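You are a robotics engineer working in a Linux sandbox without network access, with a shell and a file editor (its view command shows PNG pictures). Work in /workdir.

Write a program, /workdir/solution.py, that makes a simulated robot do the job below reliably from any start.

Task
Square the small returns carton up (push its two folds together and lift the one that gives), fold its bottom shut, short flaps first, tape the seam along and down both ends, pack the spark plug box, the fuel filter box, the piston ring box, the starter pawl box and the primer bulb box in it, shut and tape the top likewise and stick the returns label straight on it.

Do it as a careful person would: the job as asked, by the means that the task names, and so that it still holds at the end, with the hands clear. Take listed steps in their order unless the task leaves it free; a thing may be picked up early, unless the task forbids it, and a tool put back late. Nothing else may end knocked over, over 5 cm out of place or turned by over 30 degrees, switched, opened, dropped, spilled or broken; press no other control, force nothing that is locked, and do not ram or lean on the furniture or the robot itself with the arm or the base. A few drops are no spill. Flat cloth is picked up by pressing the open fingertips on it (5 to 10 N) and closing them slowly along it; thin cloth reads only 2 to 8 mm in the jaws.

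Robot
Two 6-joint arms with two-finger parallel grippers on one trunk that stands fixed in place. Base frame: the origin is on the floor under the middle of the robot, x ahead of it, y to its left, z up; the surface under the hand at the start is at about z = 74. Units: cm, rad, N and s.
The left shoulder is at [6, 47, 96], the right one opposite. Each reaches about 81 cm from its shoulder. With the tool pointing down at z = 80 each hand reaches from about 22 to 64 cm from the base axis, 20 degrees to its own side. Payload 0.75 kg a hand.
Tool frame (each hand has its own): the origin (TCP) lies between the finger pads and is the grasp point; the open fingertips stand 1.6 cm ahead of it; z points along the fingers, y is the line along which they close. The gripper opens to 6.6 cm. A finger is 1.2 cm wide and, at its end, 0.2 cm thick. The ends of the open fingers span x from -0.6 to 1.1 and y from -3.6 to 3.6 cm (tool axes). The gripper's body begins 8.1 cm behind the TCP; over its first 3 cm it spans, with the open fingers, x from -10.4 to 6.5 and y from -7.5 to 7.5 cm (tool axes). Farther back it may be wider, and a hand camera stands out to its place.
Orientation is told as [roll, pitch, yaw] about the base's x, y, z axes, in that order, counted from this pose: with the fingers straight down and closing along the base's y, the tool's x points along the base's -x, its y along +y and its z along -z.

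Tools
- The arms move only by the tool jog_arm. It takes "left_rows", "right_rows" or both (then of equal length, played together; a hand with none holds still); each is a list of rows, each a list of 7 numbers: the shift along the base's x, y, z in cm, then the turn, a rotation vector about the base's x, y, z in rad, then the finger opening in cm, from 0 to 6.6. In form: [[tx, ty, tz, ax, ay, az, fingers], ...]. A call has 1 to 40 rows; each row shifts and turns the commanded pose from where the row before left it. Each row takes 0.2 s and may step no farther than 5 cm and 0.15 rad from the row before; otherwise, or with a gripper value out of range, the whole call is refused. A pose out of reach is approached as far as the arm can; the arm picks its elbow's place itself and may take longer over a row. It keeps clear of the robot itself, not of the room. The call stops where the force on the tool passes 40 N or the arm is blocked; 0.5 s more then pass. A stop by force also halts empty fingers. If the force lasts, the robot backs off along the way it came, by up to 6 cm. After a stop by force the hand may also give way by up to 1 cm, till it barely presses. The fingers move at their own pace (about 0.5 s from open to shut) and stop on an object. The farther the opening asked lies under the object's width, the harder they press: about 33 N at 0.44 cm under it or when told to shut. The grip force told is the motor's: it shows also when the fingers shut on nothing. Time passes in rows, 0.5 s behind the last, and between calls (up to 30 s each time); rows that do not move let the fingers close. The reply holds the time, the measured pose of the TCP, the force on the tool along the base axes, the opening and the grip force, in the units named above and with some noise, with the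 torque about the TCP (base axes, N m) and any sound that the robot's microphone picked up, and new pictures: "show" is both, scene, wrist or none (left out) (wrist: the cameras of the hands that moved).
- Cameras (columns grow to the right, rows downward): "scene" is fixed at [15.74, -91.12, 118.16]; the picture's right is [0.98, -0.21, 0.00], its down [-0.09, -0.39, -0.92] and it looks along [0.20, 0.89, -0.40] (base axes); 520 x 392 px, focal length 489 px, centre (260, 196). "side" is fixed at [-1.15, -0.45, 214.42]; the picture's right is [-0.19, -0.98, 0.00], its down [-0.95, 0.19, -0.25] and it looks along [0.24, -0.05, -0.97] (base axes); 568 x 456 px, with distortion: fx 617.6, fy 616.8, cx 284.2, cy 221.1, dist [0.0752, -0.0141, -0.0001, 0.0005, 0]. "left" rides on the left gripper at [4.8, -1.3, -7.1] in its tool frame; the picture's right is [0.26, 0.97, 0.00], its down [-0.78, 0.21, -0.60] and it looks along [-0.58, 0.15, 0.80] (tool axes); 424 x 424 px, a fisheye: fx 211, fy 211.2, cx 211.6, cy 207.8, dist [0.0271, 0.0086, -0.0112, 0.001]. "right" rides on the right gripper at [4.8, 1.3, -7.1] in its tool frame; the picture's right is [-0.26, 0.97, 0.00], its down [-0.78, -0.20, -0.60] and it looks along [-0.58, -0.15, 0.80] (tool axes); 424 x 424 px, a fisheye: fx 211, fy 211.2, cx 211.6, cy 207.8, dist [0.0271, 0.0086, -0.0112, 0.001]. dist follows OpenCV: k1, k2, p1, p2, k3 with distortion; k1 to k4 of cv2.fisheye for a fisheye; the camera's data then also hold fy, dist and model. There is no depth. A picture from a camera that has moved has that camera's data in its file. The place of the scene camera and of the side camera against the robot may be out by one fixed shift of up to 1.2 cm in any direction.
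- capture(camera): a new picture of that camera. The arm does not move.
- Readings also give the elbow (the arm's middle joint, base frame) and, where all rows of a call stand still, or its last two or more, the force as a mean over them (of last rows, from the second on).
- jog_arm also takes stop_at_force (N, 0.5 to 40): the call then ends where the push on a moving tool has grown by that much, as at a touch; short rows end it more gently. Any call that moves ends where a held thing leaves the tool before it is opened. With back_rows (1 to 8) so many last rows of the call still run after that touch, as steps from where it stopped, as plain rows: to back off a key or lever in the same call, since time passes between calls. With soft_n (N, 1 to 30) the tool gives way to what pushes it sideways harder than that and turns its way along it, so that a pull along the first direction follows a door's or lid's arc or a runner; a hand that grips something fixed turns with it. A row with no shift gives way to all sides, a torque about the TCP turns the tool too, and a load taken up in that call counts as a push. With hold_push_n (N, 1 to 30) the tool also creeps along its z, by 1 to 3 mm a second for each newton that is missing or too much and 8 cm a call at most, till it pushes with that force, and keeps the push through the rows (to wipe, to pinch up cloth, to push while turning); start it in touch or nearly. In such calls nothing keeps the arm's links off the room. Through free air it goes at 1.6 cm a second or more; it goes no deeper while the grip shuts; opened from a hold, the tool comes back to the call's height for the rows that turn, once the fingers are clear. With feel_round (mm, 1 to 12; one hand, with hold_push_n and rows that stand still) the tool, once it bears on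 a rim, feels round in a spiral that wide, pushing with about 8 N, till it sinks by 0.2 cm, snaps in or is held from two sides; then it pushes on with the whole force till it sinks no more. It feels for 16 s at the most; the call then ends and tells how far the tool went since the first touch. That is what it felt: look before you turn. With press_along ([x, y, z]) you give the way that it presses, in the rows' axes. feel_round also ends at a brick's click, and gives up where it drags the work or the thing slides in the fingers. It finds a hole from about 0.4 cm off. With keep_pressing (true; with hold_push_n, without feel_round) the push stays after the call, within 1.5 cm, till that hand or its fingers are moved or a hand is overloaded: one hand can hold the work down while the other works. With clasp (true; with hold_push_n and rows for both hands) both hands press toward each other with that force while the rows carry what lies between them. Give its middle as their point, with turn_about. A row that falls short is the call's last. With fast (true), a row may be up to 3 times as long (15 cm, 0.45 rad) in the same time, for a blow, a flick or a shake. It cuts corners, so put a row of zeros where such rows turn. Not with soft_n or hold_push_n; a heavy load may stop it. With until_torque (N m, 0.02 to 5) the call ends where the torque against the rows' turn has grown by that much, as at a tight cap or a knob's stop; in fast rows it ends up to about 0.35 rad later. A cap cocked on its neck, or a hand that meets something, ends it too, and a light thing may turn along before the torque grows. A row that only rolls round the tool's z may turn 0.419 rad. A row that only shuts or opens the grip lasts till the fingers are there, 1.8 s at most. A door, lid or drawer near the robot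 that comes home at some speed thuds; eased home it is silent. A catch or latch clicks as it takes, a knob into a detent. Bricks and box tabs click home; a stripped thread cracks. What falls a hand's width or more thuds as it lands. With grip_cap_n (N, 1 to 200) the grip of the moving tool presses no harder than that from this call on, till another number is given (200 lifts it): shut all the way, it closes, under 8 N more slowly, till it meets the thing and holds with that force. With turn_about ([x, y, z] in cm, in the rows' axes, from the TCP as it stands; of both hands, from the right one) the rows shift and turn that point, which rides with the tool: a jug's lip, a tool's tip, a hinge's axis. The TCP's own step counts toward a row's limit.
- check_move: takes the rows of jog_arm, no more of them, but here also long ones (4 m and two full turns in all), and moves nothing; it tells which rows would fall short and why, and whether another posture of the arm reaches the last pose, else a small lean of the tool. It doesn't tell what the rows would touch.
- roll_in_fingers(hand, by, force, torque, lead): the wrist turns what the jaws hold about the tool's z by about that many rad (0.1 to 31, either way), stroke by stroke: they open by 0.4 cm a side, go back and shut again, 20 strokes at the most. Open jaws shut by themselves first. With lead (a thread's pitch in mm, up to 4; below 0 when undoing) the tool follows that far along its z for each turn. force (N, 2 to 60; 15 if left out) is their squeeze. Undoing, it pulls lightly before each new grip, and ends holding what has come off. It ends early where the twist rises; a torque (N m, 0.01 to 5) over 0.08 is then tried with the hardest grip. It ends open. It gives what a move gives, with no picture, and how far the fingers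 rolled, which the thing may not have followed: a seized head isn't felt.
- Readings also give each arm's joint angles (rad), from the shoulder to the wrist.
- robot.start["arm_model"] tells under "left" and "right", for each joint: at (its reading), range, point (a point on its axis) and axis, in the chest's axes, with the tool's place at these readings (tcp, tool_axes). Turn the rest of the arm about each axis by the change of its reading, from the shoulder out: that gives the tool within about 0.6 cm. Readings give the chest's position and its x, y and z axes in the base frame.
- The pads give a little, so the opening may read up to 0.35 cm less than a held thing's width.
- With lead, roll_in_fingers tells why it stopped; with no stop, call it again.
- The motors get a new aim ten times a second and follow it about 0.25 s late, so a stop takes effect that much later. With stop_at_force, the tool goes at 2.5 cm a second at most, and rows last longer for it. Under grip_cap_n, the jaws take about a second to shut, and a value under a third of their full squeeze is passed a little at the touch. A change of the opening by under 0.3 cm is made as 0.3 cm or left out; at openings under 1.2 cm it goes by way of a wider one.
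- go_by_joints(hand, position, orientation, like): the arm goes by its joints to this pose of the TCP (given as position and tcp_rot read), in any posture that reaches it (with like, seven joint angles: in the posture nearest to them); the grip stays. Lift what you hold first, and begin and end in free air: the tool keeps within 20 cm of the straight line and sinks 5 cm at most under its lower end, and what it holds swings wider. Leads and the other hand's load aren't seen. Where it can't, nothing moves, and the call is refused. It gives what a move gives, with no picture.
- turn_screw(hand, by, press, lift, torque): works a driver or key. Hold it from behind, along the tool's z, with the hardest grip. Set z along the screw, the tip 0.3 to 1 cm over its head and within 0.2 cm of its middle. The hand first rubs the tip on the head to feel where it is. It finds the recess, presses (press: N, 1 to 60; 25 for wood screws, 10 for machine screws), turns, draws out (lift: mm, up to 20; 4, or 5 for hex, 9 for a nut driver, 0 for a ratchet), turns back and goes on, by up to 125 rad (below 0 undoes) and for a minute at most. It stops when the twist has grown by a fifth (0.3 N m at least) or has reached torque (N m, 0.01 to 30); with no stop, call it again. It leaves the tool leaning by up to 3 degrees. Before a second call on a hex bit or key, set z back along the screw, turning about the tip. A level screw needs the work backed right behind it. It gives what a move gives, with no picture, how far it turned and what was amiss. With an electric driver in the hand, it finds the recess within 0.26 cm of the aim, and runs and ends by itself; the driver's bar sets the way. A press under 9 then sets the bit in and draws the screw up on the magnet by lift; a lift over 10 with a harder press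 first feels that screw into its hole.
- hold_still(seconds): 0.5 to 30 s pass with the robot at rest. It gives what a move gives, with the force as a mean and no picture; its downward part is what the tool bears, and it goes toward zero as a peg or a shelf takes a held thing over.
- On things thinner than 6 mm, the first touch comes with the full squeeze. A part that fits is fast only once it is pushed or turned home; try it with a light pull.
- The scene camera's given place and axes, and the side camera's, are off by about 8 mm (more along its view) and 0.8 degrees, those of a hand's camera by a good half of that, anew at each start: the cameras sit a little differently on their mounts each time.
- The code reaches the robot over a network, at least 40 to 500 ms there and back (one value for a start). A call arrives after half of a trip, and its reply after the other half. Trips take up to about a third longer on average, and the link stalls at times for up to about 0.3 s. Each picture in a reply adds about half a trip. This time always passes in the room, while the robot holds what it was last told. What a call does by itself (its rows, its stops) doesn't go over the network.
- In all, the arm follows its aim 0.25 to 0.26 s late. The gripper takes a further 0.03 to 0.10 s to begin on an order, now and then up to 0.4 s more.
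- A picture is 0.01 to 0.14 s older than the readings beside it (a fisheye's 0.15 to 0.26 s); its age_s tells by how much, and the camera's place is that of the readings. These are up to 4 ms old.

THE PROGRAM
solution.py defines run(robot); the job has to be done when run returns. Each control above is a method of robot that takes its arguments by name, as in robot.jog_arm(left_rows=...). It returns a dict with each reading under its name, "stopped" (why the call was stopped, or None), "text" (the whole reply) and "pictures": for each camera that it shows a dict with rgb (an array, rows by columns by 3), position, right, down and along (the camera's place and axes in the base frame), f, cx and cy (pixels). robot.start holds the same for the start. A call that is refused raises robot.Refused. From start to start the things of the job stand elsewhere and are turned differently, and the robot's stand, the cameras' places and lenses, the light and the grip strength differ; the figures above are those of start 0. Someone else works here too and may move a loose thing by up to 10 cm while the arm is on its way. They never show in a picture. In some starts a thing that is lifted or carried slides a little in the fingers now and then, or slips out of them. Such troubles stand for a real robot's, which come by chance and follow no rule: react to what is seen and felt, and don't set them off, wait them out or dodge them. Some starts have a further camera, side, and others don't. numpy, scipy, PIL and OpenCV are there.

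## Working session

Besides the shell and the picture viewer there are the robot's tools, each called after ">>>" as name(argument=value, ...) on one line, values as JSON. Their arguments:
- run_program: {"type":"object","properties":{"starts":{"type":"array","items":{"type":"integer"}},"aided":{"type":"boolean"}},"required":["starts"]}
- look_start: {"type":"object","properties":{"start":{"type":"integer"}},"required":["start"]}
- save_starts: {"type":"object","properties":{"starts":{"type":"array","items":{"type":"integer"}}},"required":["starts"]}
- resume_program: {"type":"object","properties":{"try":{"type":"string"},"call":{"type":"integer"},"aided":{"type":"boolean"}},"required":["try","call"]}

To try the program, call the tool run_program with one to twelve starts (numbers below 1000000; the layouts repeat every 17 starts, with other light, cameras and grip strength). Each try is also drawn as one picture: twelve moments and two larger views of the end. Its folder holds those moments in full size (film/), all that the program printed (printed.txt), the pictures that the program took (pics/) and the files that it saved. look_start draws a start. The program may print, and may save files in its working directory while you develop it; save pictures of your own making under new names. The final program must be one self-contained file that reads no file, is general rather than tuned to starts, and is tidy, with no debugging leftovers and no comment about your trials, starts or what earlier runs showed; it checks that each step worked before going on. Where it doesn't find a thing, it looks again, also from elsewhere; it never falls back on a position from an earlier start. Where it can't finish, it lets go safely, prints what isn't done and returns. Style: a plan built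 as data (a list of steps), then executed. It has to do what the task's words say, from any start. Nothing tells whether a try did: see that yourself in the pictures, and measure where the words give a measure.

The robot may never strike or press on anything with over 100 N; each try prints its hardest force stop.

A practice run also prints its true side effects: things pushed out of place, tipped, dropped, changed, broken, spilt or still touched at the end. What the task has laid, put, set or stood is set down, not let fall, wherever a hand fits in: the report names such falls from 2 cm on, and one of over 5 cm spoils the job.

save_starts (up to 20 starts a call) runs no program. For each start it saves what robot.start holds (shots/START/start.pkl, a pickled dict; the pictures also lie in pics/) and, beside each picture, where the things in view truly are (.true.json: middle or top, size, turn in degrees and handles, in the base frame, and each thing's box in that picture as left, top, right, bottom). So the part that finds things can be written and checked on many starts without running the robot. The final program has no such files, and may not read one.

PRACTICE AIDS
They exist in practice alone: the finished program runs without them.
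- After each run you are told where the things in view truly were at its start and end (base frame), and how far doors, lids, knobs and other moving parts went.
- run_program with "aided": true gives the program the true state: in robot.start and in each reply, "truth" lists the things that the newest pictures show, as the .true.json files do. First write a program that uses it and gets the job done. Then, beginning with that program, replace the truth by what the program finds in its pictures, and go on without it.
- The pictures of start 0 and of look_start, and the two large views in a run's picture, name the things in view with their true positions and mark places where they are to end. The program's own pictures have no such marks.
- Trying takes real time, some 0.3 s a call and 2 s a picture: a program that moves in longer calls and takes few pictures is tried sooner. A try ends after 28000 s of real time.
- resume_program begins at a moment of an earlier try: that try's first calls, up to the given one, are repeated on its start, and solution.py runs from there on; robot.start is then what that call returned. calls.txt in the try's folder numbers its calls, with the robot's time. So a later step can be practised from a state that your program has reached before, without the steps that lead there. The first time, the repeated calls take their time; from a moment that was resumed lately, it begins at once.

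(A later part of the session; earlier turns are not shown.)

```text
truly, at the end (base frame, cm): small returns carton middle [40.2, -3.1, 79.4], turned 94.0 degrees; spark plug box middle [45.2, -0.2, 75.9], turned 6.0 degrees; small returns carton inside top [47.9, -2.5, 75.0], turned 94.0 degrees; fuel filter box middle [44.7, -3.9, 76.3], turned 6.0 degrees; piston ring box middle [52.4, -3.6, 75.8], turned -6.0 degrees; starter pawl box middle [49.6, 6.0, 76.1], turned 10.0 degrees; primer bulb box middle [52.8, 1.4, 76.8], turned 178.0 degrees; returns label middle [57.6, 35.9, 81.5], turned -70.0 degrees; small returns carton front top flap middle [38.8, -3.1, 88.1], turned to -21.4 degrees (shut 90.0, open 0.0); small returns carton left top flap middle [48.6, -12.6, 87.9], turned to 11.3 degrees (shut 90.0, open 0.0); small returns carton right top flap middle [47.5, 5.4, 85.4], turned to 70.1 degrees (shut 90.0, open 0.0); small returns carton left wall middle [48.6, -13.4, 79.4], turned to 87.6 degrees (shut 90.0, open 0.0); small returns carton right wall middle [47.1, 8.9, 79.4], turned to 87.6 degrees (shut 90.0, open 0.0); small returns carton back top flap middle [56.9, -1.3, 88.1], turned to -21.2 degrees (shut 90.0, open 0.0); small returns carton left bottom flap middle [48.2, -9.6, 74.8], turned to 89.7 degrees (shut 90.0, open 0.0); small returns carton front bottom flap middle [44.0, -2.8, 74.4], turned to 90.0 degrees (shut 90.0, open 0.0)
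truly, parts that move: small returns carton back bottom flap turns from 90 (shut) to 0 (open) degrees: 0 at the start, -1.4 to 90.4 on the way, 89.9 at the end; small returns carton back wall turns from 90 (shut) to 0 (open) degrees: 178 at the start, 45 to 178 on the way, 92.4 at the end; small returns carton right bottom flap turns from 90 (shut) to 0 (open) degrees: -0 at the start, -0 to 153.2 on the way, 89.7 at the end; small returns carton right wall turns from 90 (shut) to 0 (open) degrees: 2 at the start, 2 to 135 on the way, 87.6 at the end; small returns carton front bottom flap turns from 90 (shut) to 0 (open) degrees: 0 at the start, 0 to 90.4 on the way, 90 at the end; small returns carton back top flap turns from 90 (shut) to 0 (open) degrees: 0 at the start, -50.8 to 1 on the way, -21.2 at the end; small returns carton right top flap turns from 90 (shut) to 0 (open) degrees: -0 at the start, -0 to 119.6 on the way, 70.1 at the end; small returns carton left bottom flap turns from 90 (shut) to 0 (open) degrees: 0 at the start, 0 to 150.2 on the way, 89.7 at the end
Trying to fold the short top flaps: the left hand cannot get there.
Trying to fold the short top flaps: the left hand cannot get there.
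Trying to fold the short top flaps: stopped in row 2 (right hand): the arm was blocked (hand on something outside); the commanded pose is now the measured one.
Not done: fold the short top flaps; fold the long top flaps; tape the top seam; turn it for the label; peel the label off; lay the label on the top; press the label down.

start 54: the program ran to its end; ended at 1632 s after 582 calls; force stops 0; side effects: none; picture: runs/069_start54/film.png
truly, at the start (base frame, cm): small returns carton middle [36.3, 9.3, 74.4], turned -87.0 degrees; spark plug box middle [26.2, 36.3, 75.3], turned 157.0 degrees; small returns carton inside top [31.9, 9.1, 82.0], turned -87.0 degrees; fuel filter box middle [36.2, 43.5, 75.7], turned -115.0 degrees; piston ring box middle [38.4, -43.6, 75.0], turned -100.0 degrees; starter pawl box middle [23.6, -29.5, 75.2], turned -80.0 degrees; primer bulb box middle [31.8, -22.7, 75.6], turned -105.0 degrees; returns label middle [48.6, 39.1, 81.5], turned -90.0 degrees; small returns carton back wall middle [37.0, -5.7, 75.3], turned to 178.0 degrees (shut 90.0, open 0.0); small returns carton back bottom flap middle [28.2, -6.1, 75.3], turned to 0.0 degrees (shut 90.0, open 0.0); small returns carton back top flap middle [45.9, -5.3, 75.3], turned to 0.0 degrees (shut 90.0, open 0.0); label feeder middle [51.2, 39.1, 77.7], turned -90.0 degrees; small returns carton front bottom flap middle [27.4, 8.9, 74.4], turned to 0.0 degrees (shut 90.0, open 0.0); small returns carton left wall middle [36.2, 12.8, 75.0], turned to 2.0 degrees (shut 90.0, open 0.0); small returns carton left top flap middle [44.6, 13.2, 75.0], turned to 0.0 degrees (shut 90.0, open 0.0); small returns carton front top flap middle [45.2,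 9.7, 74.4], turned to 0.0 degrees (shut 90.0, open 0.0)
truly, at the end (base frame, cm): small returns carton middle [29.7, -3.7, 79.4], turned 121.0 degrees; spark plug box middle [33.4, 0.0, 75.9], turned -148.0 degrees; small returns carton inside top [36.2, 0.2, 75.0], turned 121.0 degrees; fuel filter box middle [35.8, -5.1, 76.6], turned -149.0 degrees; piston ring box middle [42.5, -1.8, 75.9], turned 32.0 degrees; starter pawl box middle [36.2, 7.5, 76.1], turned -147.0 degrees; primer bulb box middle [40.3, 3.2, 76.1], turned -59.0 degrees; returns label middle [48.6, 39.1, 81.5], turned -90.0 degrees; small returns carton front top flap middle [28.4, -4.5, 88.0], turned to -22.0 degrees (shut 90.0, open 0.0); small returns carton right top flap middle [32.4, 6.9, 83.9], turned to 92.9 degrees (shut 90.0, open 0.0); small returns carton left top flap middle [39.8, -5.9, 84.5], turned to 84.2 degrees (shut 90.0, open 0.0); small returns carton right wall middle [30.2, 10.1, 79.4], turned to 87.4 degrees (shut 90.0, open 0.0); small returns carton back top flap middle [43.7, 5.6, 88.0], turned to -23.5 degrees (shut 90.0, open 0.0); small returns carton left wall middle [41.9, -9.0, 79.4], turned to 87.4 degrees (shut 90.0, open 0.0); small returns carton back wall middle [42.4, 4.8, 79.4], turned to 92.6 degrees (shut 90.0, open 0.0); small returns carton front bottom flap middle [32.9, -1.8, 74.4], turned to 90.0 degrees (shut 90.0, open 0.0)
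truly, parts that move: small returns carton back wall turns from 90 (shut) to 0 (open) degrees: 178 at the start, 47.2 to 178 on the way, 92.6 at the end; small returns carton back bottom flap turns from 90 (shut) to 0 (open) degrees: 0 at the start, -1.5 to 90.4 on the way, 90 at the end; small returns carton back top flap turns from 90 (shut) to 0 (open) degrees: 0 at the start, -52.1 to 0.7 on the way, -23.5 at the end; small returns carton front bottom flap turns from 90 (shut) to 0 (open) degrees: 0 at the start, -1.4 to 90.4 on the way, 90 at the end; small returns carton left wall turns from 90 (shut) to 0 (open) degrees: 2 at the start, 2 to 132.8 on the way, 87.4 at the end; small returns carton left top flap turns from 90 (shut) to 0 (open) degrees: 0 at the start, 0 to 138.9 on the way, 84.2 at the end; small returns carton front top flap turns from 90 (shut) to 0 (open) degrees: 0 at the start, -49.1 to 1.3 on the way, -22 at the end; small returns carton left bottom flap turns from 90 (shut) to 0 (open) degrees: 0 at the start, 0 to 154.7 on the way, 89.7 at the end
Trying to fold the short top flaps: the short flaps do not stay shut.
Trying to fold the short top flaps: the short flaps do not stay shut.
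Trying to fold the short top flaps: the short flaps do not stay shut.
Not done: fold the short top flaps; fold the long top flaps; tape the top seam; turn it for the label; peel the label off; lay the label on the top; press the label down.

start 55: the program ran to its end; ended at 1430 s after 722 calls; force stops 0; side effects: none; picture: runs/069_start55/film.png
truly, at the start (base frame, cm): small returns carton middle [44.0, 10.3, 74.4], turned -84.0 degrees; spark plug box middle [36.2, 46.0, 75.3], turned 42.0 degrees; small returns carton inside top [39.6, 9.8, 82.0], turned -84.0 degrees; fuel filter box middle [29.5, 30.5, 75.7], turned -3.0 degrees; piston ring box middle [29.7, -22.9, 75.0], turned 47.0 degrees; starter pawl box middle [32.0, -32.2, 75.2], turned 131.0 degrees; primer bulb box middle [40.9, -22.3, 75.6], turned -67.0 degrees; returns label middle [60.4, 35.6, 81.5], turned -61.0 degrees; small returns carton back bottom flap middle [36.9, -5.6, 75.3], turned to 0.0 degrees (shut 90.0, open 0.0); small returns carton right bottom flap middle [37.6, -9.1, 74.6], turned to -0.0 degrees (shut 90.0, open 0.0); small returns carton back wall middle [45.7, -4.6, 75.3], turned to 178.0 degrees (shut 90.0, open 0.0); small returns carton right wall middle [46.1, -8.1, 74.6], turned to 2.0 degrees (shut 90.0, open 0.0); small returns carton left wall middle [43.6, 13.8, 75.0], turned to 2.0 degrees (shut 90.0, open 0.0); small returns carton front bottom flap middle [35.2, 9.3, 74.4], turned to 0.0 degrees (shut 90.0, open 0.0); small returns carton left top flap middle [52.0, 14.7, 75.0], turned to 0.0 degrees (shut 90.0, open 0.0); label feeder middle [62.6, 36.8, 77.7], turned -61.0 degrees
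truly, at the end (base frame, cm): small returns carton middle [45.1, 6.8, 79.4], turned -57.0 degrees; spark plug box middle [41.6, 3.2, 75.8], turned -147.0 degrees; small returns carton inside top [38.7, 2.6, 75.0], turned -57.0 degrees; fuel filter box middle [39.2, 8.1, 76.6], turned -146.0 degrees; piston ring box middle [32.0, 5.1, 75.9], turned -58.0 degrees; starter pawl box middle [38.9, -4.4, 76.1], turned 34.0 degrees; primer bulb box middle [34.5, 0.0, 76.1], turned 33.0 degrees; returns label middle [36.5, 0.9, 84.7], turned -147.0 degrees; small returns carton left top flap middle [34.9, 8.7, 83.9], turned to 93.1 degrees (shut 90.0, open 0.0); small returns carton back top flap middle [35.7, 0.0, 84.5], turned to 90.4 degrees (shut 90.0, open 0.0); small returns carton right top flap middle [42.7, -3.9, 84.0], turned to 92.4 degrees (shut 90.0, open 0.0); small returns carton left wall middle [32.7, 11.8, 79.4], turned to 87.7 degrees (shut 90.0, open 0.0); small returns carton back wall middle [32.5, -2.0, 79.4], turned to 92.3 degrees (shut 90.0, open 0.0); small returns carton front top flap middle [41.9, 4.7, 84.5], turned to 90.3 degrees (shut 90.0, open 0.0); small returns carton right wall middle [44.9, -7.0, 79.4], turned to 87.7 degrees (shut 90.0, open 0.0); small returns carton left bottom flap middle [34.9, 8.7, 74.7], turned to 89.7 degrees (shut 90.0, open 0.0)
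truly, parts that move: small returns carton back bottom flap turns from 90 (shut) to 0 (open) degrees: 0 at the start, -1.5 to 90.4 on the way, 90 at the end; small returns carton right bottom flap turns from 90 (shut) to 0 (open) degrees: -0 at the start, -0 to 147.3 on the way, 89.7 at the end; small returns carton back wall turns from 90 (shut) to 0 (open) degrees: 178 at the start, 45 to 178 on the way, 92.3 at the end; small returns carton right wall turns from 90 (shut) to 0 (open) degrees: 2 at the start, 2 to 135 on the way, 87.7 at the end; small returns carton left wall turns from 90 (shut) to 0 (open) degrees: 2 at the start, 2 to 135 on the way, 87.7 at the end; small returns carton front bottom flap turns from 90 (shut) to 0 (open) degrees: 0 at the start, -1.4 to 90.4 on the way, 90 at the end; small returns carton left top flap turns from 90 (shut) to 0 (open) degrees: 0 at the start, 0 to 153.5 on the way, 93.1 at the end; small returns carton left bottom flap turns from 90 (shut) to 0 (open) degrees: 0 at the start, 0 to 150.4 on the way, 89.7 at the end
The carton is packed, taped and labelled.

start 56: the program ran to its end; ended at 1428 s after 716 calls; force stops 0; side effects: none; picture: runs/069_start56/film.png
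truly, at the start (base frame, cm): small returns carton middle [48.0, 1.0, 74.4], turned -115.0 degrees; spark plug box middle [34.9, 33.7, 75.3], turned -127.0 degrees; small returns carton inside top [44.0, 2.9, 82.0], turned -115.0 degrees; fuel filter box middle [44.3, 36.3, 75.7], turned -160.0 degrees; piston ring box middle [35.0, -25.9, 75.0], turned -96.0 degrees; starter pawl box middle [37.1, -46.1, 75.2], turned 17.0 degrees; primer bulb box middle [37.4, -38.0, 75.6], turned 86.0 degrees; returns label middle [61.9, 33.6, 81.5], turned -85.0 degrees; small returns carton back wall middle [41.6, -12.6, 75.3], turned to 178.0 degrees (shut 90.0, open 0.0); small returns carton right bottom flap middle [32.4, -12.1, 74.6], turned to -0.0 degrees (shut 90.0, open 0.0); small returns carton back bottom flap middle [33.6, -8.8, 75.3], turned to 0.0 degrees (shut 90.0, open 0.0); small returns carton back top flap middle [49.6, -16.4, 75.3], turned to 0.0 degrees (shut 90.0, open 0.0); small returns carton left bottom flap middle [41.9, 7.8, 75.0], turned to 0.0 degrees (shut 90.0, open 0.0); small returns carton front bottom flap middle [40.0, 4.8, 74.4], turned to 0.0 degrees (shut 90.0, open 0.0); small returns carton left wall middle [49.5, 4.1, 75.0], turned to 2.0 degrees (shut 90.0, open 0.0); red tape gun middle [58.4, -31.1, 76.9], turned 10.0 degrees
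truly, at the end (base frame, cm): small returns carton middle [48.3, 7.4, 79.4], turned -58.0 degrees; spark plug box middle [44.4, 3.7, 75.8], turned -148.0 degrees; fuel filter box middle [42.4, 8.4, 76.6], turned 32.0 degrees; piston ring box middle [35.2, 6.2, 75.9], turned 123.0 degrees; starter pawl box middle [42.3, -3.8, 76.1], turned 36.0 degrees; primer bulb box middle [37.6, 0.6, 76.1], turned -148.0 degrees; returns label middle [39.1, 1.4, 84.7], turned -147.0 degrees; small returns carton left top flap middle [38.2, 9.4, 83.9], turned to 92.8 degrees (shut 90.0, open 0.0); small returns carton back top flap middle [38.8, 0.8, 84.5], turned to 90.3 degrees (shut 90.0, open 0.0); small returns carton left wall middle [36.0, 12.5, 79.4], turned to 87.6 degrees (shut 90.0, open 0.0); small returns carton right top flap middle [45.8, -3.2, 84.1], turned to 90.1 degrees (shut 90.0, open 0.0); small returns carton back wall middle [35.6, -1.3, 79.4], turned to 92.4 degrees (shut 90.0, open 0.0); small returns carton front top flap middle [45.1, 5.4, 84.5], turned to 90.3 degrees (shut 90.0, open 0.0); small returns carton right wall middle [47.9, -6.4, 79.4], turned to 87.6 degrees (shut 90.0, open 0.0); small returns carton left bottom flap middle [38.2, 9.4, 74.7], turned to 89.7 degrees (shut 90.0, open 0.0); small returns carton back bottom flap middle [38.8, 0.8, 74.4], turned to 90.0 degrees (shut 90.0, open 0.0)
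truly, parts that move: small returns carton back wall turns from 90 (shut) to 0 (open) degrees: 178 at the start, 46.4 to 178 on the way, 92.4 at the end; small returns carton right bottom flap turns from 90 (shut) to 0 (open) degrees: -0 at the start, -0 to 153.1 on the way, 89.7 at the end; small returns carton back bottom flap turns from 90 (shut) to 0 (open) degrees: 0 at the start, -1.5 to 90.4 on the way, 90 at the end; small returns carton back top flap turns from 90 (shut) to 0 (open) degrees: 0 at the start, -50.7 to 90.4 on the way, 90.3 at the end; small returns carton left bottom flap turns from 90 (shut) to 0 (open) degrees: 0 at the start, 0 to 146.7 on the way, 89.7 at the end; small returns carton front bottom flap turns from 90 (shut) to 0 (open) degrees: 0 at the start, -1.4 to 90.4 on the way, 90 at the end; small returns carton left wall turns from 90 (shut) to 0 (open) degrees: 2 at the start, 2 to 133.6 on the way, 87.6 at the end; small returns carton front top flap turns from 90 (shut) to 0 (open) degrees: 0 at the start, -47.9 to 90.4 on the way, 90.3 at the end
The carton is packed, taped and labelled.

start 57: the program ran to its end; ended at 1795 s after 661 calls; force stops 0; side effects: none; picture: runs/069_start57/film.png
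truly, at the start (base frame, cm): spark plug box middle [31.7, 45.7, 75.3], turned 146.0 degrees; small returns carton inside top [41.1, 11.5, 82.0], turned -75.0 degrees; fuel filter box middle [40.7, 32.1, 75.7], turned -123.0 degrees; piston ring box middle [31.5, -22.4, 75.0], turned -79.0 degrees; starter pawl box middle [30.8, -31.2, 75.2], turned -94.0 degrees; primer bulb box middle [37.8, -39.0, 75.6], turned 86.0 degrees; returns label middle [52.6, 39.0, 81.5], turned -121.0 degrees; small returns carton back bottom flap middle [40.6, -4.2, 75.3], turned to 0.0 degrees (shut 90.0, open 0.0); small returns carton right bottom flap middle [41.8, -7.5, 74.6], turned to -0.0 degrees (shut 90.0, open 0.0); small returns carton back wall middle [49.2, -1.9, 75.3], turned to 178.0 degrees (shut 90.0, open 0.0); small returns carton right wall middle [50.1, -5.4, 74.6], turned to 2.0 degrees (shut 90.0, open 0.0); small returns carton front bottom flap middle [36.8, 10.4, 74.4], turned to 0.0 degrees (shut 90.0, open 0.0); small returns carton left bottom flap middle [36.3, 13.8, 75.0], turned to 0.0 degrees (shut 90.0, open 0.0); small returns carton left wall middle [44.5, 16.0, 75.0], turned to 2.0 degrees (shut 90.0, open 0.0); small returns carton back top flap middle [57.8, 0.3, 75.3], turned to 0.0 degrees (shut 90.0, open 0.0); small returns carton right top flap middle [58.3, -3.2, 74.6], turned to -0.0 degrees (shut 90.0, open 0.0)
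truly, at the end (base frame, cm): small returns carton middle [32.9, -2.2, 79.4], turned 121.0 degrees; spark plug box middle [36.3, 1.9, 75.9], turned -149.0 degrees; small returns carton inside top [39.5, 1.8, 75.0], turned 121.0 degrees; fuel filter box middle [39.1, -3.3, 76.6], turned 30.0 degrees; piston ring box middle [45.6, -0.7, 75.9], turned -148.0 degrees; starter pawl box middle [39.5, 9.1, 76.1], turned 32.0 degrees; primer bulb box middle [43.3, 4.4, 76.1], turned -149.0 degrees; returns label middle [52.6, 39.0, 81.5], turned -121.0 degrees; small returns carton front top flap middle [31.7, -2.9, 88.1], turned to -21.6 degrees (shut 90.0, open 0.0); small returns carton right top flap middle [35.7, 8.4, 83.9], turned to 92.8 degrees (shut 90.0, open 0.0); small returns carton left top flap middle [43.1, -4.4, 84.5], turned to 84.2 degrees (shut 90.0, open 0.0); small returns carton right wall middle [33.6, 11.6, 79.4], turned to 87.7 degrees (shut 90.0, open 0.0); small returns carton back top flap middle [47.0, 6.9, 88.1], turned to -21.5 degrees (shut 90.0, open 0.0); small returns carton left wall middle [45.1, -7.6, 79.4], turned to 87.7 degrees (shut 90.0, open 0.0); small returns carton back wall middle [45.8, 6.2, 79.4], turned to 92.3 degrees (shut 90.0, open 0.0); small returns carton left bottom flap middle [43.1, -4.4, 74.7], turned to 89.7 degrees (shut 90.0, open 0.0)
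truly, parts that move: small returns carton back bottom flap turns from 90 (shut) to 0 (open) degrees: 0 at the start, -1.5 to 90.4 on the way, 90 at the end; small returns carton right bottom flap turns from 90 (shut) to 0 (open) degrees: -0 at the start, -0 to 153.5 on the way, 89.7 at the end; small returns carton back wall turns from 90 (shut) to 0 (open) degrees: 178 at the start, 45 to 178 on the way, 92.3 at the end; small returns carton right wall turns from 90 (shut) to 0 (open) degrees: 2 at the start, 2 to 135 on the way, 87.7 at the end; small returns carton front bottom flap turns from 90 (shut) to 0 (open) degrees: 0 at the start, -1.4 to 90.4 on the way, 90.2 at the end; small returns carton left bottom flap turns from 90 (shut) to 0 (open) degrees: 0 at the start, 0 to 145.8 on the way, 89.7 at the end; small returns carton left wall turns from 90 (shut) to 0 (open) degrees: 2 at the start, 2 to 135 on the way, 87.7 at the end; small returns carton back top flap turns from 90 (shut) to 0 (open) degrees: 0 at the start, -47.9 to 3.2 on the way, -21.5 at the end
Trying to fold the short top flaps: the short flaps do not stay shut.
Trying to fold the short top flaps: the short flaps do not stay shut.
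Trying to fold the short top flaps: the short flaps do not stay shut.
Not done: fold the short top flaps; fold the long top flaps; tape the top seam; turn it for the label; peel the label off; lay the label on the top; press the label down.

start 58: the program ran to its end; ended at 1677 s after 705 calls; force stops 0; side effects: none; picture: runs/069_start58/film.png
truly, at the start (base frame, cm): spark plug box middle [35.0, 43.2, 75.3], turned 165.0 degrees; small returns carton inside top [37.4, -1.2, 82.1], turned -72.0 degrees; fuel filter box middle [29.5, 34.4, 75.7], turned 8.0 degrees; piston ring box middle [24.3, -25.4, 75.0], turned 45.0 degrees; starter pawl box middle [25.9, -40.3, 75.2], turned -37.0 degrees; primer bulb box middle [33.8, -28.0, 75.6], turned -103.0 degrees; returns label middle [49.0, 34.7, 81.5], turned -88.0 degrees; small returns carton back bottom flap middle [37.7, -16.8, 75.3], turned to 0.0 degrees (shut 90.0, open 0.0); small returns carton front bottom flap middle [33.2, -2.5, 74.4], turned to 0.0 degrees (shut 90.0, open 0.0); small returns carton left bottom flap middle [32.5, 1.0, 75.0], turned to 0.0 degrees (shut 90.0, open 0.0); small returns carton back wall middle [46.2, -14.1, 75.3], turned to 178.0 degrees (shut 90.0, open 0.0); small returns carton left wall middle [40.6, 3.5, 75.0], turned to 2.0 degrees (shut 90.0, open 0.0); small returns carton back top flap middle [54.7, -11.5, 75.3], turned to 0.0 degrees (shut 90.0, open 0.0); small returns carton front top flap middle [50.1, 2.8, 74.4], turned to 0.0 degrees (shut 90.0, open 0.0); small returns carton left top flap middle [48.7, 6.1, 75.0], turned to 0.0 degrees (shut 90.0, open 0.0); red tape gun middle [48.4, -31.1, 76.9], turned 10.0 degrees
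truly, at the end (base frame, cm): small returns carton middle [42.3, 7.1, 79.4], turned -58.0 degrees; spark plug box middle [38.7, 3.4, 75.8], turned 31.0 degrees; small returns carton inside top [35.8, 3.1, 75.0], turned -58.0 degrees; fuel filter box middle [36.3, 7.9, 76.6], turned -147.0 degrees; piston ring box middle [29.0, 5.2, 75.9], turned 123.0 degrees; starter pawl box middle [36.2, -4.1, 76.1], turned 34.0 degrees; primer bulb box middle [31.6, 0.1, 76.1], turned 122.0 degrees; returns label middle [33.1, 1.3, 84.7], turned -147.0 degrees; small returns carton left top flap middle [32.2, 9.1, 83.9], turned to 93.2 degrees (shut 90.0, open 0.0); small returns carton back top flap middle [32.9, 0.5, 84.5], turned to 90.3 degrees (shut 90.0, open 0.0); small returns carton left wall middle [30.0, 12.2, 79.4], turned to 87.6 degrees (shut 90.0, open 0.0); small returns carton right top flap middle [39.8, -3.5, 84.1], turned to 90.9 degrees (shut 90.0, open 0.0); small returns carton front top flap middle [39.1, 5.1, 84.5], turned to 90.3 degrees (shut 90.0, open 0.0); small returns carton back wall middle [29.6, -1.6, 79.4], turned to 92.4 degrees (shut 90.0, open 0.0); small returns carton right wall middle [41.9, -6.7, 79.4], turned to 87.6 degrees (shut 90.0, open 0.0); small returns carton left bottom flap middle [32.2, 9.1, 74.7], turned to 89.7 degrees (shut 90.0, open 0.0)
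truly, parts that move: small returns carton back bottom flap turns from 90 (shut) to 0 (open) degrees: 0 at the start, -1.4 to 90.4 on the way, 90 at the end; small returns carton front bottom flap turns from 90 (shut) to 0 (open) degrees: 0 at the start, -1.4 to 90.5 on the way, 90 at the end; small returns carton left bottom flap turns from 90 (shut) to 0 (open) degrees: 0 at the start, 0 to 154.2 on the way, 89.7 at the end; small returns carton back wall turns from 90 (shut) to 0 (open) degrees: 178 at the start, 45.1 to 178 on the way, 92.4 at the end; small returns carton left wall turns from 90 (shut) to 0 (open) degrees: 2 at the start, 2 to 134.9 on the way, 87.6 at the end; small returns carton back top flap turns from 90 (shut) to 0 (open) degrees: 0 at the start, -53.6 to 90.4 on the way, 90.3 at the end; small returns carton front top flap turns from 90 (shut) to 0 (open) degrees: 0 at the start, -53.4 to 90.4 on the way, 90.3 at the end; small returns carton left top flap turns from 90 (shut) to 0 (open) degrees: 0 at the start, 0 to 153.9 on the way, 93.2 at the end
The carton is packed, taped and labelled.

start 59: the program ran to its end; ended at 1593 s after 588 calls; force stops 1, the hardest at 40 N; side effects: none; picture: runs/069_start59/film.png
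truly, at the start (base frame, cm): small returns carton middle [42.0, 11.6, 74.4], turned -78.0 degrees; spark plug box middle [28.6, 40.2, 75.3], turned -65.0 degrees; small returns carton inside top [37.6, 10.7, 82.0], turned -78.0 degrees; fuel filter box middle [43.2, 37.0, 75.7], turned -46.0 degrees; piston ring box middle [30.2, -23.0, 75.0], turned -11.0 degrees; starter pawl box middle [29.1, -30.6, 75.2], turned 13.0 degrees; primer bulb box middle [31.9, -41.1, 75.6], turned -17.0 degrees; returns label middle [58.3, 35.8, 81.5], turned -69.0 degrees; small returns carton back bottom flap middle [36.4, -4.9, 75.3], turned to 0.0 degrees (shut 90.0, open 0.0); small returns carton back wall middle [45.1, -3.1, 75.3], turned to 178.0 degrees (shut 90.0, open 0.0); small returns carton front bottom flap middle [33.3, 9.7, 74.4], turned to 0.0 degrees (shut 90.0, open 0.0); small returns carton back top flap middle [53.8, -1.2, 75.3], turned to 0.0 degrees (shut 90.0, open 0.0); small returns carton left bottom flap middle [33.0, 13.3, 75.0], turned to 0.0 degrees (shut 90.0, open 0.0); label feeder middle [60.8, 36.7, 77.7], turned -69.0 degrees; small returns carton left wall middle [41.3, 15.0, 75.0], turned to 2.0 degrees (shut 90.0, open 0.0); small returns carton left top flap middle [49.6, 16.8, 75.0], turned to 0.0 degrees (shut 90.0, open 0.0)
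truly, at the end (base frame, cm): small returns carton middle [32.6, -2.5, 79.4], turned 123.0 degrees; spark plug box middle [36.2, 1.4, 75.9], turned 34.0 degrees; small returns carton inside top [39.1, 1.7, 75.0], turned 123.0 degrees; fuel filter box middle [38.6, -3.5, 76.6], turned 33.0 degrees; piston ring box middle [45.4, -1.2, 75.9], turned -57.0 degrees; starter pawl box middle [39.1, 8.8, 76.1], turned -145.0 degrees; primer bulb box middle [43.0, 4.2, 76.1], turned 123.0 degrees; returns label middle [58.3, 35.8, 81.5], turned -69.0 degrees; small returns carton front top flap middle [31.6, -3.2, 88.1], turned to -19.7 degrees (shut 90.0, open 0.0); small returns carton right top flap middle [35.0, 8.2, 83.9], turned to 93.3 degrees (shut 90.0, open 0.0); small returns carton left top flap middle [42.8, -4.3, 84.5], turned to 84.2 degrees (shut 90.0, open 0.0); small returns carton right wall middle [32.9, 11.3, 79.4], turned to 87.7 degrees (shut 90.0, open 0.0); small returns carton back top flap middle [46.7, 7.3, 87.9], turned to -26.4 degrees (shut 90.0, open 0.0); small returns carton left wall middle [45.0, -7.4, 79.4], turned to 87.7 degrees (shut 90.0, open 0.0); small returns carton back wall middle [45.2, 6.4, 79.4], turned to 92.3 degrees (shut 90.0, open 0.0); small returns carton front bottom flap middle [35.9, -0.4, 74.4], turned to 90.0 degrees (shut 90.0, open 0.0)
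truly, parts that move: small returns carton back bottom flap turns from 90 (shut) to 0 (open) degrees: 0 at the start, -1.5 to 90.4 on the way, 90 at the end; small returns carton back wall turns from 90 (shut) to 0 (open) degrees: 178 at the start, 46.6 to 178 on the way, 92.3 at the end; small returns carton front bottom flap turns from 90 (shut) to 0 (open) degrees: 0 at the start, -1.4 to 90.5 on the way, 90 at the end; small returns carton back top flap turns from 90 (shut) to 0 (open) degrees: 0 at the start, -57.4 to 0.8 on the way, -26.4 at the end; small returns carton left bottom flap turns from 90 (shut) to 0 (open) degrees: 0 at the start, 0 to 154.1 on the way, 89.7 at the end; small returns carton left wall turns from 90 (shut) to 0 (open) degrees: 2 at the start, 2 to 133.4 on the way, 87.7 at the end; small returns carton left top flap turns from 90 (shut) to 0 (open) degrees: 0 at the start, 0 to 139 on the way, 84.2 at the end; small returns carton front top flap turns from 90 (shut) to 0 (open) degrees: 0 at the start, -45.3 to 1.5 on the way, -19.7 at the end
Trying to push the flat carton open: stopped in row 7 (right hand): the force on the tool passed its limit at 40 N (the readings are from after the stop); the commanded pose is now the measured one.
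Trying to fold the short top flaps: the short flaps do not stay shut.
Trying to fold the short top flaps: the short flaps do not stay shut.
Trying to fold the short top flaps: the short flaps do not stay shut.
Not done: fold the short top flaps; fold the long top flaps; tape the top seam; turn it for the label; peel the label off; lay the label on the top; press the label down.

start 60: the program ran to its end; ended at 1804 s after 625 calls; force stops 0; side effects: none; picture: runs/069_start60/film.png
truly, at the start (base frame, cm): small returns carton middle [48.3, 4.8, 74.4], turned -102.0 degrees; spark plug box middle [37.6, 31.2, 75.3], turned 34.0 degrees; small returns carton inside top [44.0, 5.8, 82.0], turned -102.0 degrees; fuel filter box middle [46.5, 29.9, 75.7], turned -96.0 degrees; piston ring box middle [31.6, -23.7, 75.0], turned -168.0 degrees; starter pawl box middle [37.1, -32.1, 75.2], turned -93.0 degrees; primer bulb box middle [47.7, -24.9, 75.6], turned -89.0 degrees; returns label middle [60.0, 33.9, 81.5], turned -71.0 degrees; small returns carton back bottom flap middle [36.4, -7.9, 75.3], turned to 0.0 degrees (shut 90.0, open 0.0); small returns carton back wall middle [45.1, -9.8, 75.3], turned to 178.0 degrees (shut 90.0, open 0.0); small returns carton front bottom flap middle [39.6, 6.7, 74.4], turned to 0.0 degrees (shut 90.0, open 0.0); small returns carton left bottom flap middle [40.8, 10.1, 75.0], turned to 0.0 degrees (shut 90.0, open 0.0); small returns carton back top flap middle [53.8, -11.7, 75.3], turned to 0.0 degrees (shut 90.0, open 0.0); small returns carton left wall middle [49.1, 8.3, 75.0], turned to 2.0 degrees (shut 90.0, open 0.0); small returns carton front top flap middle [57.0, 2.9, 74.4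], turned to 0.0 degrees (shut 90.0, open 0.0); small returns carton left top flap middle [57.4, 6.4, 75.0], turned to 0.0 degrees (shut 90.0, open 0.0)
truly, at the end (base frame, cm): small returns carton middle [35.3, -1.5, 79.5], turned 120.0 degrees; small returns carton inside top [41.9, 2.4, 75.0], turned 120.0 degrees; fuel filter box middle [41.3, -2.7, 76.6], turned -150.0 degrees; piston ring box middle [48.0, -0.2, 75.9], turned -59.0 degrees; starter pawl box middle [42.2, 9.6, 76.1], turned 31.0 degrees; primer bulb box middle [46.4, 4.9, 76.1], turned -60.0 degrees; returns label middle [60.0, 33.9, 81.5], turned -71.0 degrees; small returns carton front top flap middle [34.1, -2.2, 88.1], turned to -21.8 degrees (shut 90.0, open 0.0); small returns carton right top flap middle [38.3, 9.1, 83.9], turned to 92.9 degrees (shut 90.0, open 0.0); small returns carton left top flap middle [45.4, -3.9, 84.2], turned to 88.4 degrees (shut 90.0, open 0.0); small returns carton right wall middle [36.3, 12.3, 79.5], turned to 87.9 degrees (shut 90.0, open 0.0); small returns carton back top flap middle [49.6, 7.3, 88.1], turned to -21.4 degrees (shut 90.0, open 0.0); small returns carton left wall middle [47.4, -7.1, 79.5], turned to 87.9 degrees (shut 90.0, open 0.0); small returns carton back wall middle [48.3, 6.6, 79.4], turned to 92.1 degrees (shut 90.0, open 0.0); small returns carton left bottom flap middle [45.4, -3.9, 74.8], turned to 89.7 degrees (shut 90.0, open 0.0); small returns carton front bottom flap middle [38.6, 0.4, 74.4], turned to 89.8 degrees (shut 90.0, open 0.0)
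truly, parts that move: small returns carton back bottom flap turns from 90 (shut) to 0 (open) degrees: 0 at the start, -1.3 to 90.4 on the way, 89.8 at the end; small returns carton back wall turns from 90 (shut) to 0 (open) degrees: 178 at the start, 46.3 to 178 on the way, 92.1 at the end; small returns carton front bottom flap turns from 90 (shut) to 0 (open) degrees: 0 at the start, -1.3 to 90.4 on the way, 89.8 at the end; small returns carton left bottom flap turns from 90 (shut) to 0 (open) degrees: 0 at the start, 0 to 149.4 on the way, 89.7 at the end; small returns carton back top flap turns from 90 (shut) to 0 (open) degrees: 0 at the start, -49.4 to 1.2 on the way, -21.4 at the end; small returns carton left wall turns from 90 (shut) to 0 (open) degrees: 2 at the start, 2 to 133.7 on the way, 87.9 at the end; small returns carton front top flap turns from 90 (shut) to 0 (open) degrees: 0 at the start, -48.4 to 1.9 on the way, -21.8 at the end; small returns carton left top flap turns from 90 (shut) to 0 (open) degrees: 0 at the start, 0 to 145.1 on the way, 88.4 at the end
Trying to fold the short top flaps: the short flaps do not stay shut.
Trying to fold the short top flaps: the short flaps do not stay shut.
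Trying to fold the short top flaps: the short flaps do not stay shut.
Not done: fold the short top flaps; fold the long top flaps; tape the top seam; turn it for the label; peel the label off; lay the label on the top; press the label down.

start 61: the program ran to its end; ended at 1601 s after 581 calls; force stops 0; side effects: none; picture: runs/069_start61/film.png
truly, at the start (base frame, cm): spark plug box middle [37.8, 34.9, 75.3], turned 106.0 degrees; small returns carton inside top [42.1, 8.0, 82.0], turned -108.0 degrees; fuel filter box middle [31.4, 31.0, 75.7], turned -97.0 degrees; piston ring box middle [34.5, -25.6, 75.0], turned -96.0 degrees; starter pawl box middle [45.4, -49.0, 75.2], turned -117.0 degrees; primer bulb box middle [51.5, -24.9, 75.6], turned -64.0 degrees; returns label middle [47.6, 37.8, 81.5], turned -115.0 degrees; small returns carton back bottom flap middle [33.2, -4.9, 75.3], turned to 0.0 degrees (shut 90.0, open 0.0); small returns carton right bottom flap middle [32.4, -8.3, 74.6], turned to -0.0 degrees (shut 90.0, open 0.0); small returns carton back wall middle [41.6, -7.7, 75.3], turned to 178.0 degrees (shut 90.0, open 0.0); small returns carton right wall middle [40.5, -11.0, 74.6], turned to 2.0 degrees (shut 90.0, open 0.0); small returns carton left bottom flap middle [39.4, 12.6, 75.0], turned to 0.0 degrees (shut 90.0, open 0.0); small returns carton back top flap middle [50.0, -10.5, 75.3], turned to 0.0 degrees (shut 90.0, open 0.0); small returns carton right top flap middle [48.6, -13.7, 74.6], turned to -0.0 degrees (shut 90.0, open 0.0); small returns carton front bottom flap middle [37.9, 9.3, 74.4], turned to 0.0 degrees (shut 90.0, open 0.0); small returns carton left wall middle [47.4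, 9.9, 75.0], turned to 2.0 degrees (shut 90.0, open 0.0)
truly, at the end (base frame, cm): small returns carton middle [35.3, -2.3, 79.4], turned 121.0 degrees; fuel filter box middle [41.1, -3.6, 76.6], turned -149.0 degrees; piston ring box middle [48.1, -0.7, 75.9], turned -57.0 degrees; starter pawl box middle [41.7, 9.0, 76.1], turned 31.0 degrees; primer bulb box middle [46.1, 4.5, 76.1], turned -58.0 degrees; returns label middle [47.6, 37.8, 81.5], turned -115.0 degrees; small returns carton front top flap middle [34.1, -3.0, 88.1], turned to -21.4 degrees (shut 90.0, open 0.0); small returns carton right top flap middle [38.0, 8.3, 83.9], turned to 92.8 degrees (shut 90.0, open 0.0); small returns carton left top flap middle [45.4, -4.4, 84.5], turned to 84.1 degrees (shut 90.0, open 0.0); small returns carton right wall middle [35.9, 11.5, 79.4], turned to 87.7 degrees (shut 90.0, open 0.0); small returns carton back top flap middle [49.3, 6.9, 88.1], turned to -21.8 degrees (shut 90.0, open 0.0); small returns carton left wall middle [47.5, -7.6, 79.4], turned to 87.7 degrees (shut 90.0, open 0.0); small returns carton back wall middle [48.1, 6.2, 79.4], turned to 92.3 degrees (shut 90.0, open 0.0); small returns carton front bottom flap middle [38.5, -0.3, 74.4], turned to 90.0 degrees (shut 90.0, open 0.0); label feeder middle [50.0, 36.7, 77.7], turned -115.0 degrees; small returns carton left bottom flap middle [45.4, -4.4, 74.7], turned to 89.7 degrees (shut 90.0, open 0.0)
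truly, parts that move: small returns carton back bottom flap turns from 90 (shut) to 0 (open) degrees: 0 at the start, -1.5 to 90.4 on the way, 90 at the end; small returns carton right bottom flap turns from 90 (shut) to 0 (open) degrees: -0 at the start, -0 to 153.1 on the way, 89.7 at the end; small returns carton back wall turns from 90 (shut) to 0 (open) degrees: 178 at the start, 45.9 to 178 on the way, 92.3 at the end; small returns carton right wall turns from 90 (shut) to 0 (open) degrees: 2 at the start, 2 to 134.1 on the way, 87.7 at the end; small returns carton left bottom flap turns from 90 (shut) to 0 (open) degrees: 0 at the start, 0 to 147.1 on the way, 89.7 at the end; small returns carton back top flap turns from 90 (shut) to 0 (open) degrees: 0 at the start, -48.8 to 2.2 on the way, -21.8 at the end; small returns carton right top flap turns from 90 (shut) to 0 (open) degrees: -0 at the start, -0 to 152.5 on the way, 92.8 at the end; small returns carton front bottom flap turns from 90 (shut) to 0 (open) degrees: 0 at the start, -1.4 to 90.4 on the way, 90 at the end
Trying to fold the short top flaps: the short flaps do not stay shut.
Trying to fold the short top flaps: the short flaps do not stay shut.
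Trying to fold the short top flaps: the short flaps do not stay shut.
Not done: fold the short top flaps; fold the long top flaps; tape the top seam; turn it for the label; peel the label off; lay the label on the top; press the label down.

start 62: the program ran to its end; ended at 1590 s after 658 calls; force stops 0; side effects: none; picture: runs/069_start62/film.png
truly, at the start (base frame, cm): spark plug box middle [37.8, 33.6, 75.3], turned 152.0 degrees; small returns carton inside top [37.6, 4.0, 82.0], turned -70.0 degrees; fuel filter box middle [48.3, 31.3, 75.7], turned 54.0 degrees; piston ring box middle [34.4, -22.8, 75.1], turned 41.0 degrees; starter pawl box middle [36.2, -46.4, 75.2], turned -115.0 degrees; primer bulb box middle [46.8, -27.2, 75.6], turned -101.0 degrees; returns label middle [58.9, 33.6, 81.5], turned -72.0 degrees; small returns carton back bottom flap middle [38.6, -11.6, 75.3], turned to 0.0 degrees (shut 90.0, open 0.0); small returns carton right bottom flap middle [40.1, -14.8, 74.6], turned to -0.0 degrees (shut 90.0, open 0.0); small returns carton back wall middle [46.9, -8.6, 75.3], turned to 178.0 degrees (shut 90.0, open 0.0); small returns carton right wall middle [48.1, -11.9, 74.6], turned to 2.0 degrees (shut 90.0, open 0.0); small returns carton back top flap middle [55.3, -5.6, 75.3], turned to 0.0 degrees (shut 90.0, open 0.0); small returns carton front bottom flap middle [33.5, 2.5, 74.4], turned to 0.0 degrees (shut 90.0, open 0.0); small returns carton left bottom flap middle [32.6, 5.9, 75.0], turned to 0.0 degrees (shut 90.0, open 0.0); small returns carton right top flap middle [56.1, -9.0, 74.6], turned to -0.0 degrees (shut 90.0, open 0.0); small returns carton left wall middle [40.6, 8.8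, 75.0], turned to 2.0 degrees (shut 90.0, open 0.0)
truly, at the end (base frame, cm): small returns carton middle [27.6, 32.5, 79.3], turned 72.0 degrees; spark plug box middle [31.4, 29.1, 75.8], turned 163.0 degrees; small returns carton inside top [34.9, 30.0, 74.9], turned 72.0 degrees; fuel filter box middle [28.7, 23.1, 76.6], turned 163.0 degrees; piston ring box middle [34.9, 21.6, 75.9], turned 74.0 degrees; starter pawl box middle [31.4, 32.9, 75.6], turned -16.0 degrees; primer bulb box middle [38.1, 29.3, 76.1], turned -77.0 degrees; returns label middle [58.9, 33.6, 81.5], turned -72.0 degrees; small returns carton left top flap middle [31.6, 20.1, 87.9], turned to 5.2 degrees (shut 90.0, open 0.0); small returns carton front top flap middle [26.3, 33.0, 88.0], turned to -21.2 degrees (shut 90.0, open 0.0); small returns carton back top flap middle [43.9, 27.7, 87.9], turned to -25.2 degrees (shut 90.0, open 0.0); small returns carton right top flap middle [38.2, 40.2, 87.6], turned to 13.7 degrees (shut 90.0, open 0.0); small returns carton left wall middle [31.5, 19.7, 79.5], turned to 88.0 degrees (shut 90.0, open 0.0); small returns carton back wall middle [42.3, 28.2, 79.4], turned to 92.0 degrees (shut 90.0, open 0.0); small returns carton left bottom flap middle [32.5, 23.3, 74.7], turned to 89.8 degrees (shut 90.0, open 0.0); small returns carton front bottom flap middle [31.2, 31.2, 74.3], turned to 90.1 degrees (shut 90.0, open 0.0)
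truly, parts that move: small returns carton back bottom flap turns from 90 (shut) to 0 (open) degrees: 0 at the start, -1.5 to 90.4 on the way, 90.1 at the end; small returns carton right bottom flap turns from 90 (shut) to 0 (open) degrees: -0 at the start, -0 to 153.3 on the way, 89.8 at the end; small returns carton back wall turns from 90 (shut) to 0 (open) degrees: 178 at the start, 46.8 to 178 on the way, 92 at the end; small returns carton right wall turns from 90 (shut) to 0 (open) degrees: 2 at the start, 2 to 133.2 on the way, 88 at the end; small returns carton back top flap turns from 90 (shut) to 0 (open) degrees: 0 at the start, -55.8 to 1.2 on the way, -25.2 at the end; small returns carton front bottom flap turns from 90 (shut) to 0 (open) degrees: 0 at the start, -1.4 to 90.4 on the way, 90.1 at the end; small returns carton left bottom flap turns from 90 (shut) to 0 (open) degrees: 0 at the start, 0 to 149.2 on the way, 89.8 at the end; small returns carton right top flap turns from 90 (shut) to 0 (open) degrees: -0 at the start, -0 to 120.4 on the way, 13.7 at the end
Trying to tape the bottom seam: stopped in row 24 (right hand): the held thing left the tool; the commanded pose is now the measured one.
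Trying to fold the short top flaps: the carton is not to be seen standing on the mat.
Trying to fold the short top flaps: the carton is not to be seen standing on the mat.
Trying to fold the short top flaps: the carton is not to be seen standing on the mat.
Not done: fold the short top flaps; fold the long top flaps; tape the top seam; turn it for the label; peel the label off; lay the label on the top; press the label down.
```

```bash
cd /workdir; grep -n "^def \|^class \|^[A-Z_, ]* = " src/e_steps.py; grep -n "SLOTS" src_063/e_steps.py | head -3; grep -n -A8 "^SLOTS" src_063/e_steps.py; grep -n -A8 "^SLOTS" src/e_steps.py;  grep -n -A8 "^BOXES" src/*.py
```

```text
3:STANDING = MAT + HINGE['long'] + FLAP  # the height of the carton's middle when it stands on its open flaps
4:UPRIGHT = MAT + RIM  # and when it stands on its shut bottom
5:SEAM = 122  # the way that the seam runs while both hands and the tape gun work on it
6:UPSIDE_DOWN = np.column_stack([EY, EX, -EZ])
12:class Job:
79:def get_ready(job):
86:def on_short_wall(c, hand, along_wall, lean, press):
93:def askew(c, leans=(4, 4), press=0.3):
98:class Opening:
140:def slide_carton(job):
166:def push_folds(job):
191:def standing(middle, angle, tip=90):
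196:def stand_up(job):
210:def astride_folds(c, off):
219:        R = tool(leaning(way, 72), x=EZ)
225:def square_up(job):
252:def posed(c, middle, turn=0.0, roll=0.0):
259:def by_walls(c, walls, press):
265:        R = tool(leaning(way, 55), x=-EZ)
270:def turn_carton(job, seam, half_round=False):
272:    H = job.hands
301:def clasp(c, press, pitch=0.0):
306:        R = rot(np.cross(out, EZ), pitch) @ tool(-out, x=-along)
311:def turn_over(job):
337:def fold_short_flaps(job):
340:    H = job.hands
347:            R = tool(leaning(-out, np.interp(angle, (0, 60, 90, 150), (35, 22, 22, 2))) + 0.15 * away, x=-away)
371:def on_long_flaps(c, angle, off, tilt, inside=False):
377:        R = tool(leaning(-out, tilt), x=-out if inside else out)
383:def fold_long_flaps(job):
385:    H = job.hands
405:def spread_flaps(job):
407:    H = job.hands
425:SEAM_END = LONG / 2 + BOARD
426:GUN_HELD = (ROLLER - GUN_GRASP) * vec(1, -1, -1), np.diag([1.0, -1, -1])  # the roller's place and the gun's axes in the hand
429:def gun_axes(travel, lean):
435:def holding(job, roller, axes):
441:def rearing(job, place, share):
446:    G = between((rim, rot(G[:, 0], job.gun_tilt) @ G), (rim, gun_axes(heading(165), 40)), share)[1]
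450:def gun_aloft(job, place):
456:def show_gun(job):
462:def check_grip(job):
469:def take_gun(job):
471:    H = job.hands
497:def lift_gun(job):
504:def return_gun(job):
520:def gun_way(job, goal):
534:def gun_grip(job, poses, part):
545:        R = rot(np.cross(closing, down), skew) @ tool(rot(closing, lean) @ down, y=side * closing)
558:def lead_gun(job, part, way, rolling=()):
581:def shift_gun(job, home):
597:def recover_gun(job):
611:def hold_seam(job):
614:    R = tool(leaning(-c.seam, 35), x=c.seam)
621:class Roller:
662:def roll_tape(job):
688:def taped_halves(job):
701:def tape_seam(job):
723:SLOTS = {'spark plug box': (1.0, -2.6), 'fuel filter box': (-4.0, -3.2), 'piston ring box': (-5.4, 4.2), 'starter pawl box': (5.4, 3.8),
728:def on_box(job, name, grasp):
736:def best_grasp(job, name, tilts, rolls, onwards, shifts):
754:def take_box(job, name, grasp, shifts):
777:def set_box_down(job, shift):
786:def fetch_box(job, name):
803:def find_box(job, name):
811:        R = tool(leaning(far, 24), x=-far)
821:def pack_box(job, name):
829:        R = rot(c.across, 3.3 * s) @ tool(leaning(far, tilt), x=-far)
851:def take_label(job):
853:    H = job.hands
879:def label_place(c):
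884:def dab(job, s):
892:def lay_label(job):
914:def press_label(job):
613:SLOTS = {'spark plug box': (1.9, -2.6), 'fuel filter box': (-3.5, -3.2), 'piston ring box': (-5.4, 4.2), 'starter pawl box': (5.2, 3.8),
622:    return p - depth * EZ + way * max(0, 4.2 - abs(SLOTS[name][1])) * 0.7, rot(way, roll) @ tool(leaning(way, tilt), x=-way)
683:    H, c, hand, size, (s, t) = job.hands, job.carton, job.taken.hand, BOXES[name], SLOTS[name]
613:SLOTS = {'spark plug box': (1.9, -2.6), 'fuel filter box': (-3.5, -3.2), 'piston ring box': (-5.4, 4.2), 'starter pawl box': (5.2, 3.8),
614-         'primer bulb box': (-0.1, 4.9)}
615-
616-
617-def on_box(job, name, turn, tilt, roll):
618-    """The hand's pose on a box. The fingers lean along the box, turned so far, so that the cameras will clear the carton."""
619-    size = BOXES[name]
620-    p, axes = lying(job.eyes.places[name] + turn * EZ, TABLE + size[2])
621-    way, depth = axes[:, 0], min(1.6, size[2] - 0.6 - 3 * abs(sind(roll)))
723:SLOTS = {'spark plug box': (1.0, -2.6), 'fuel filter box': (-4.0, -3.2), 'piston ring box': (-5.4, 4.2), 'starter pawl box': (5.4, 3.8),
724-         'primer bulb box': (-0.1, 4.9)}
725-Grasp = collections.namedtuple('Grasp', 'room hand turn tilt roll onward bent wide')
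726-
727-
728-def on_box(job, name, grasp):
729-    """The hand's pose on a box, turned so far from along it. The fingers lean that way, and grip so far onward from its middle."""
730-    size = BOXES[name]
731-    p, axes = lying(job.eyes.places[name] + grasp.turn * EZ, TABLE + size[2])
src/c_carton.py:86:BOXES = {'spark plug box': (8.8, 2.6, 2.6), 'fuel filter box': (7.5, 3.8, 3.4), 'piston ring box': (5.2, 5.2, 2.0),
src/c_carton.py-87-         'starter pawl box': (6.4, 4.2, 2.4), 'primer bulb box': (4.2, 4.0, 3.2)}
src/c_carton.py-88-LABEL, FEEDER_TOP, PINCH = (11.4, 7.6), 81.5, 1.5
src/c_carton.py-89-
```

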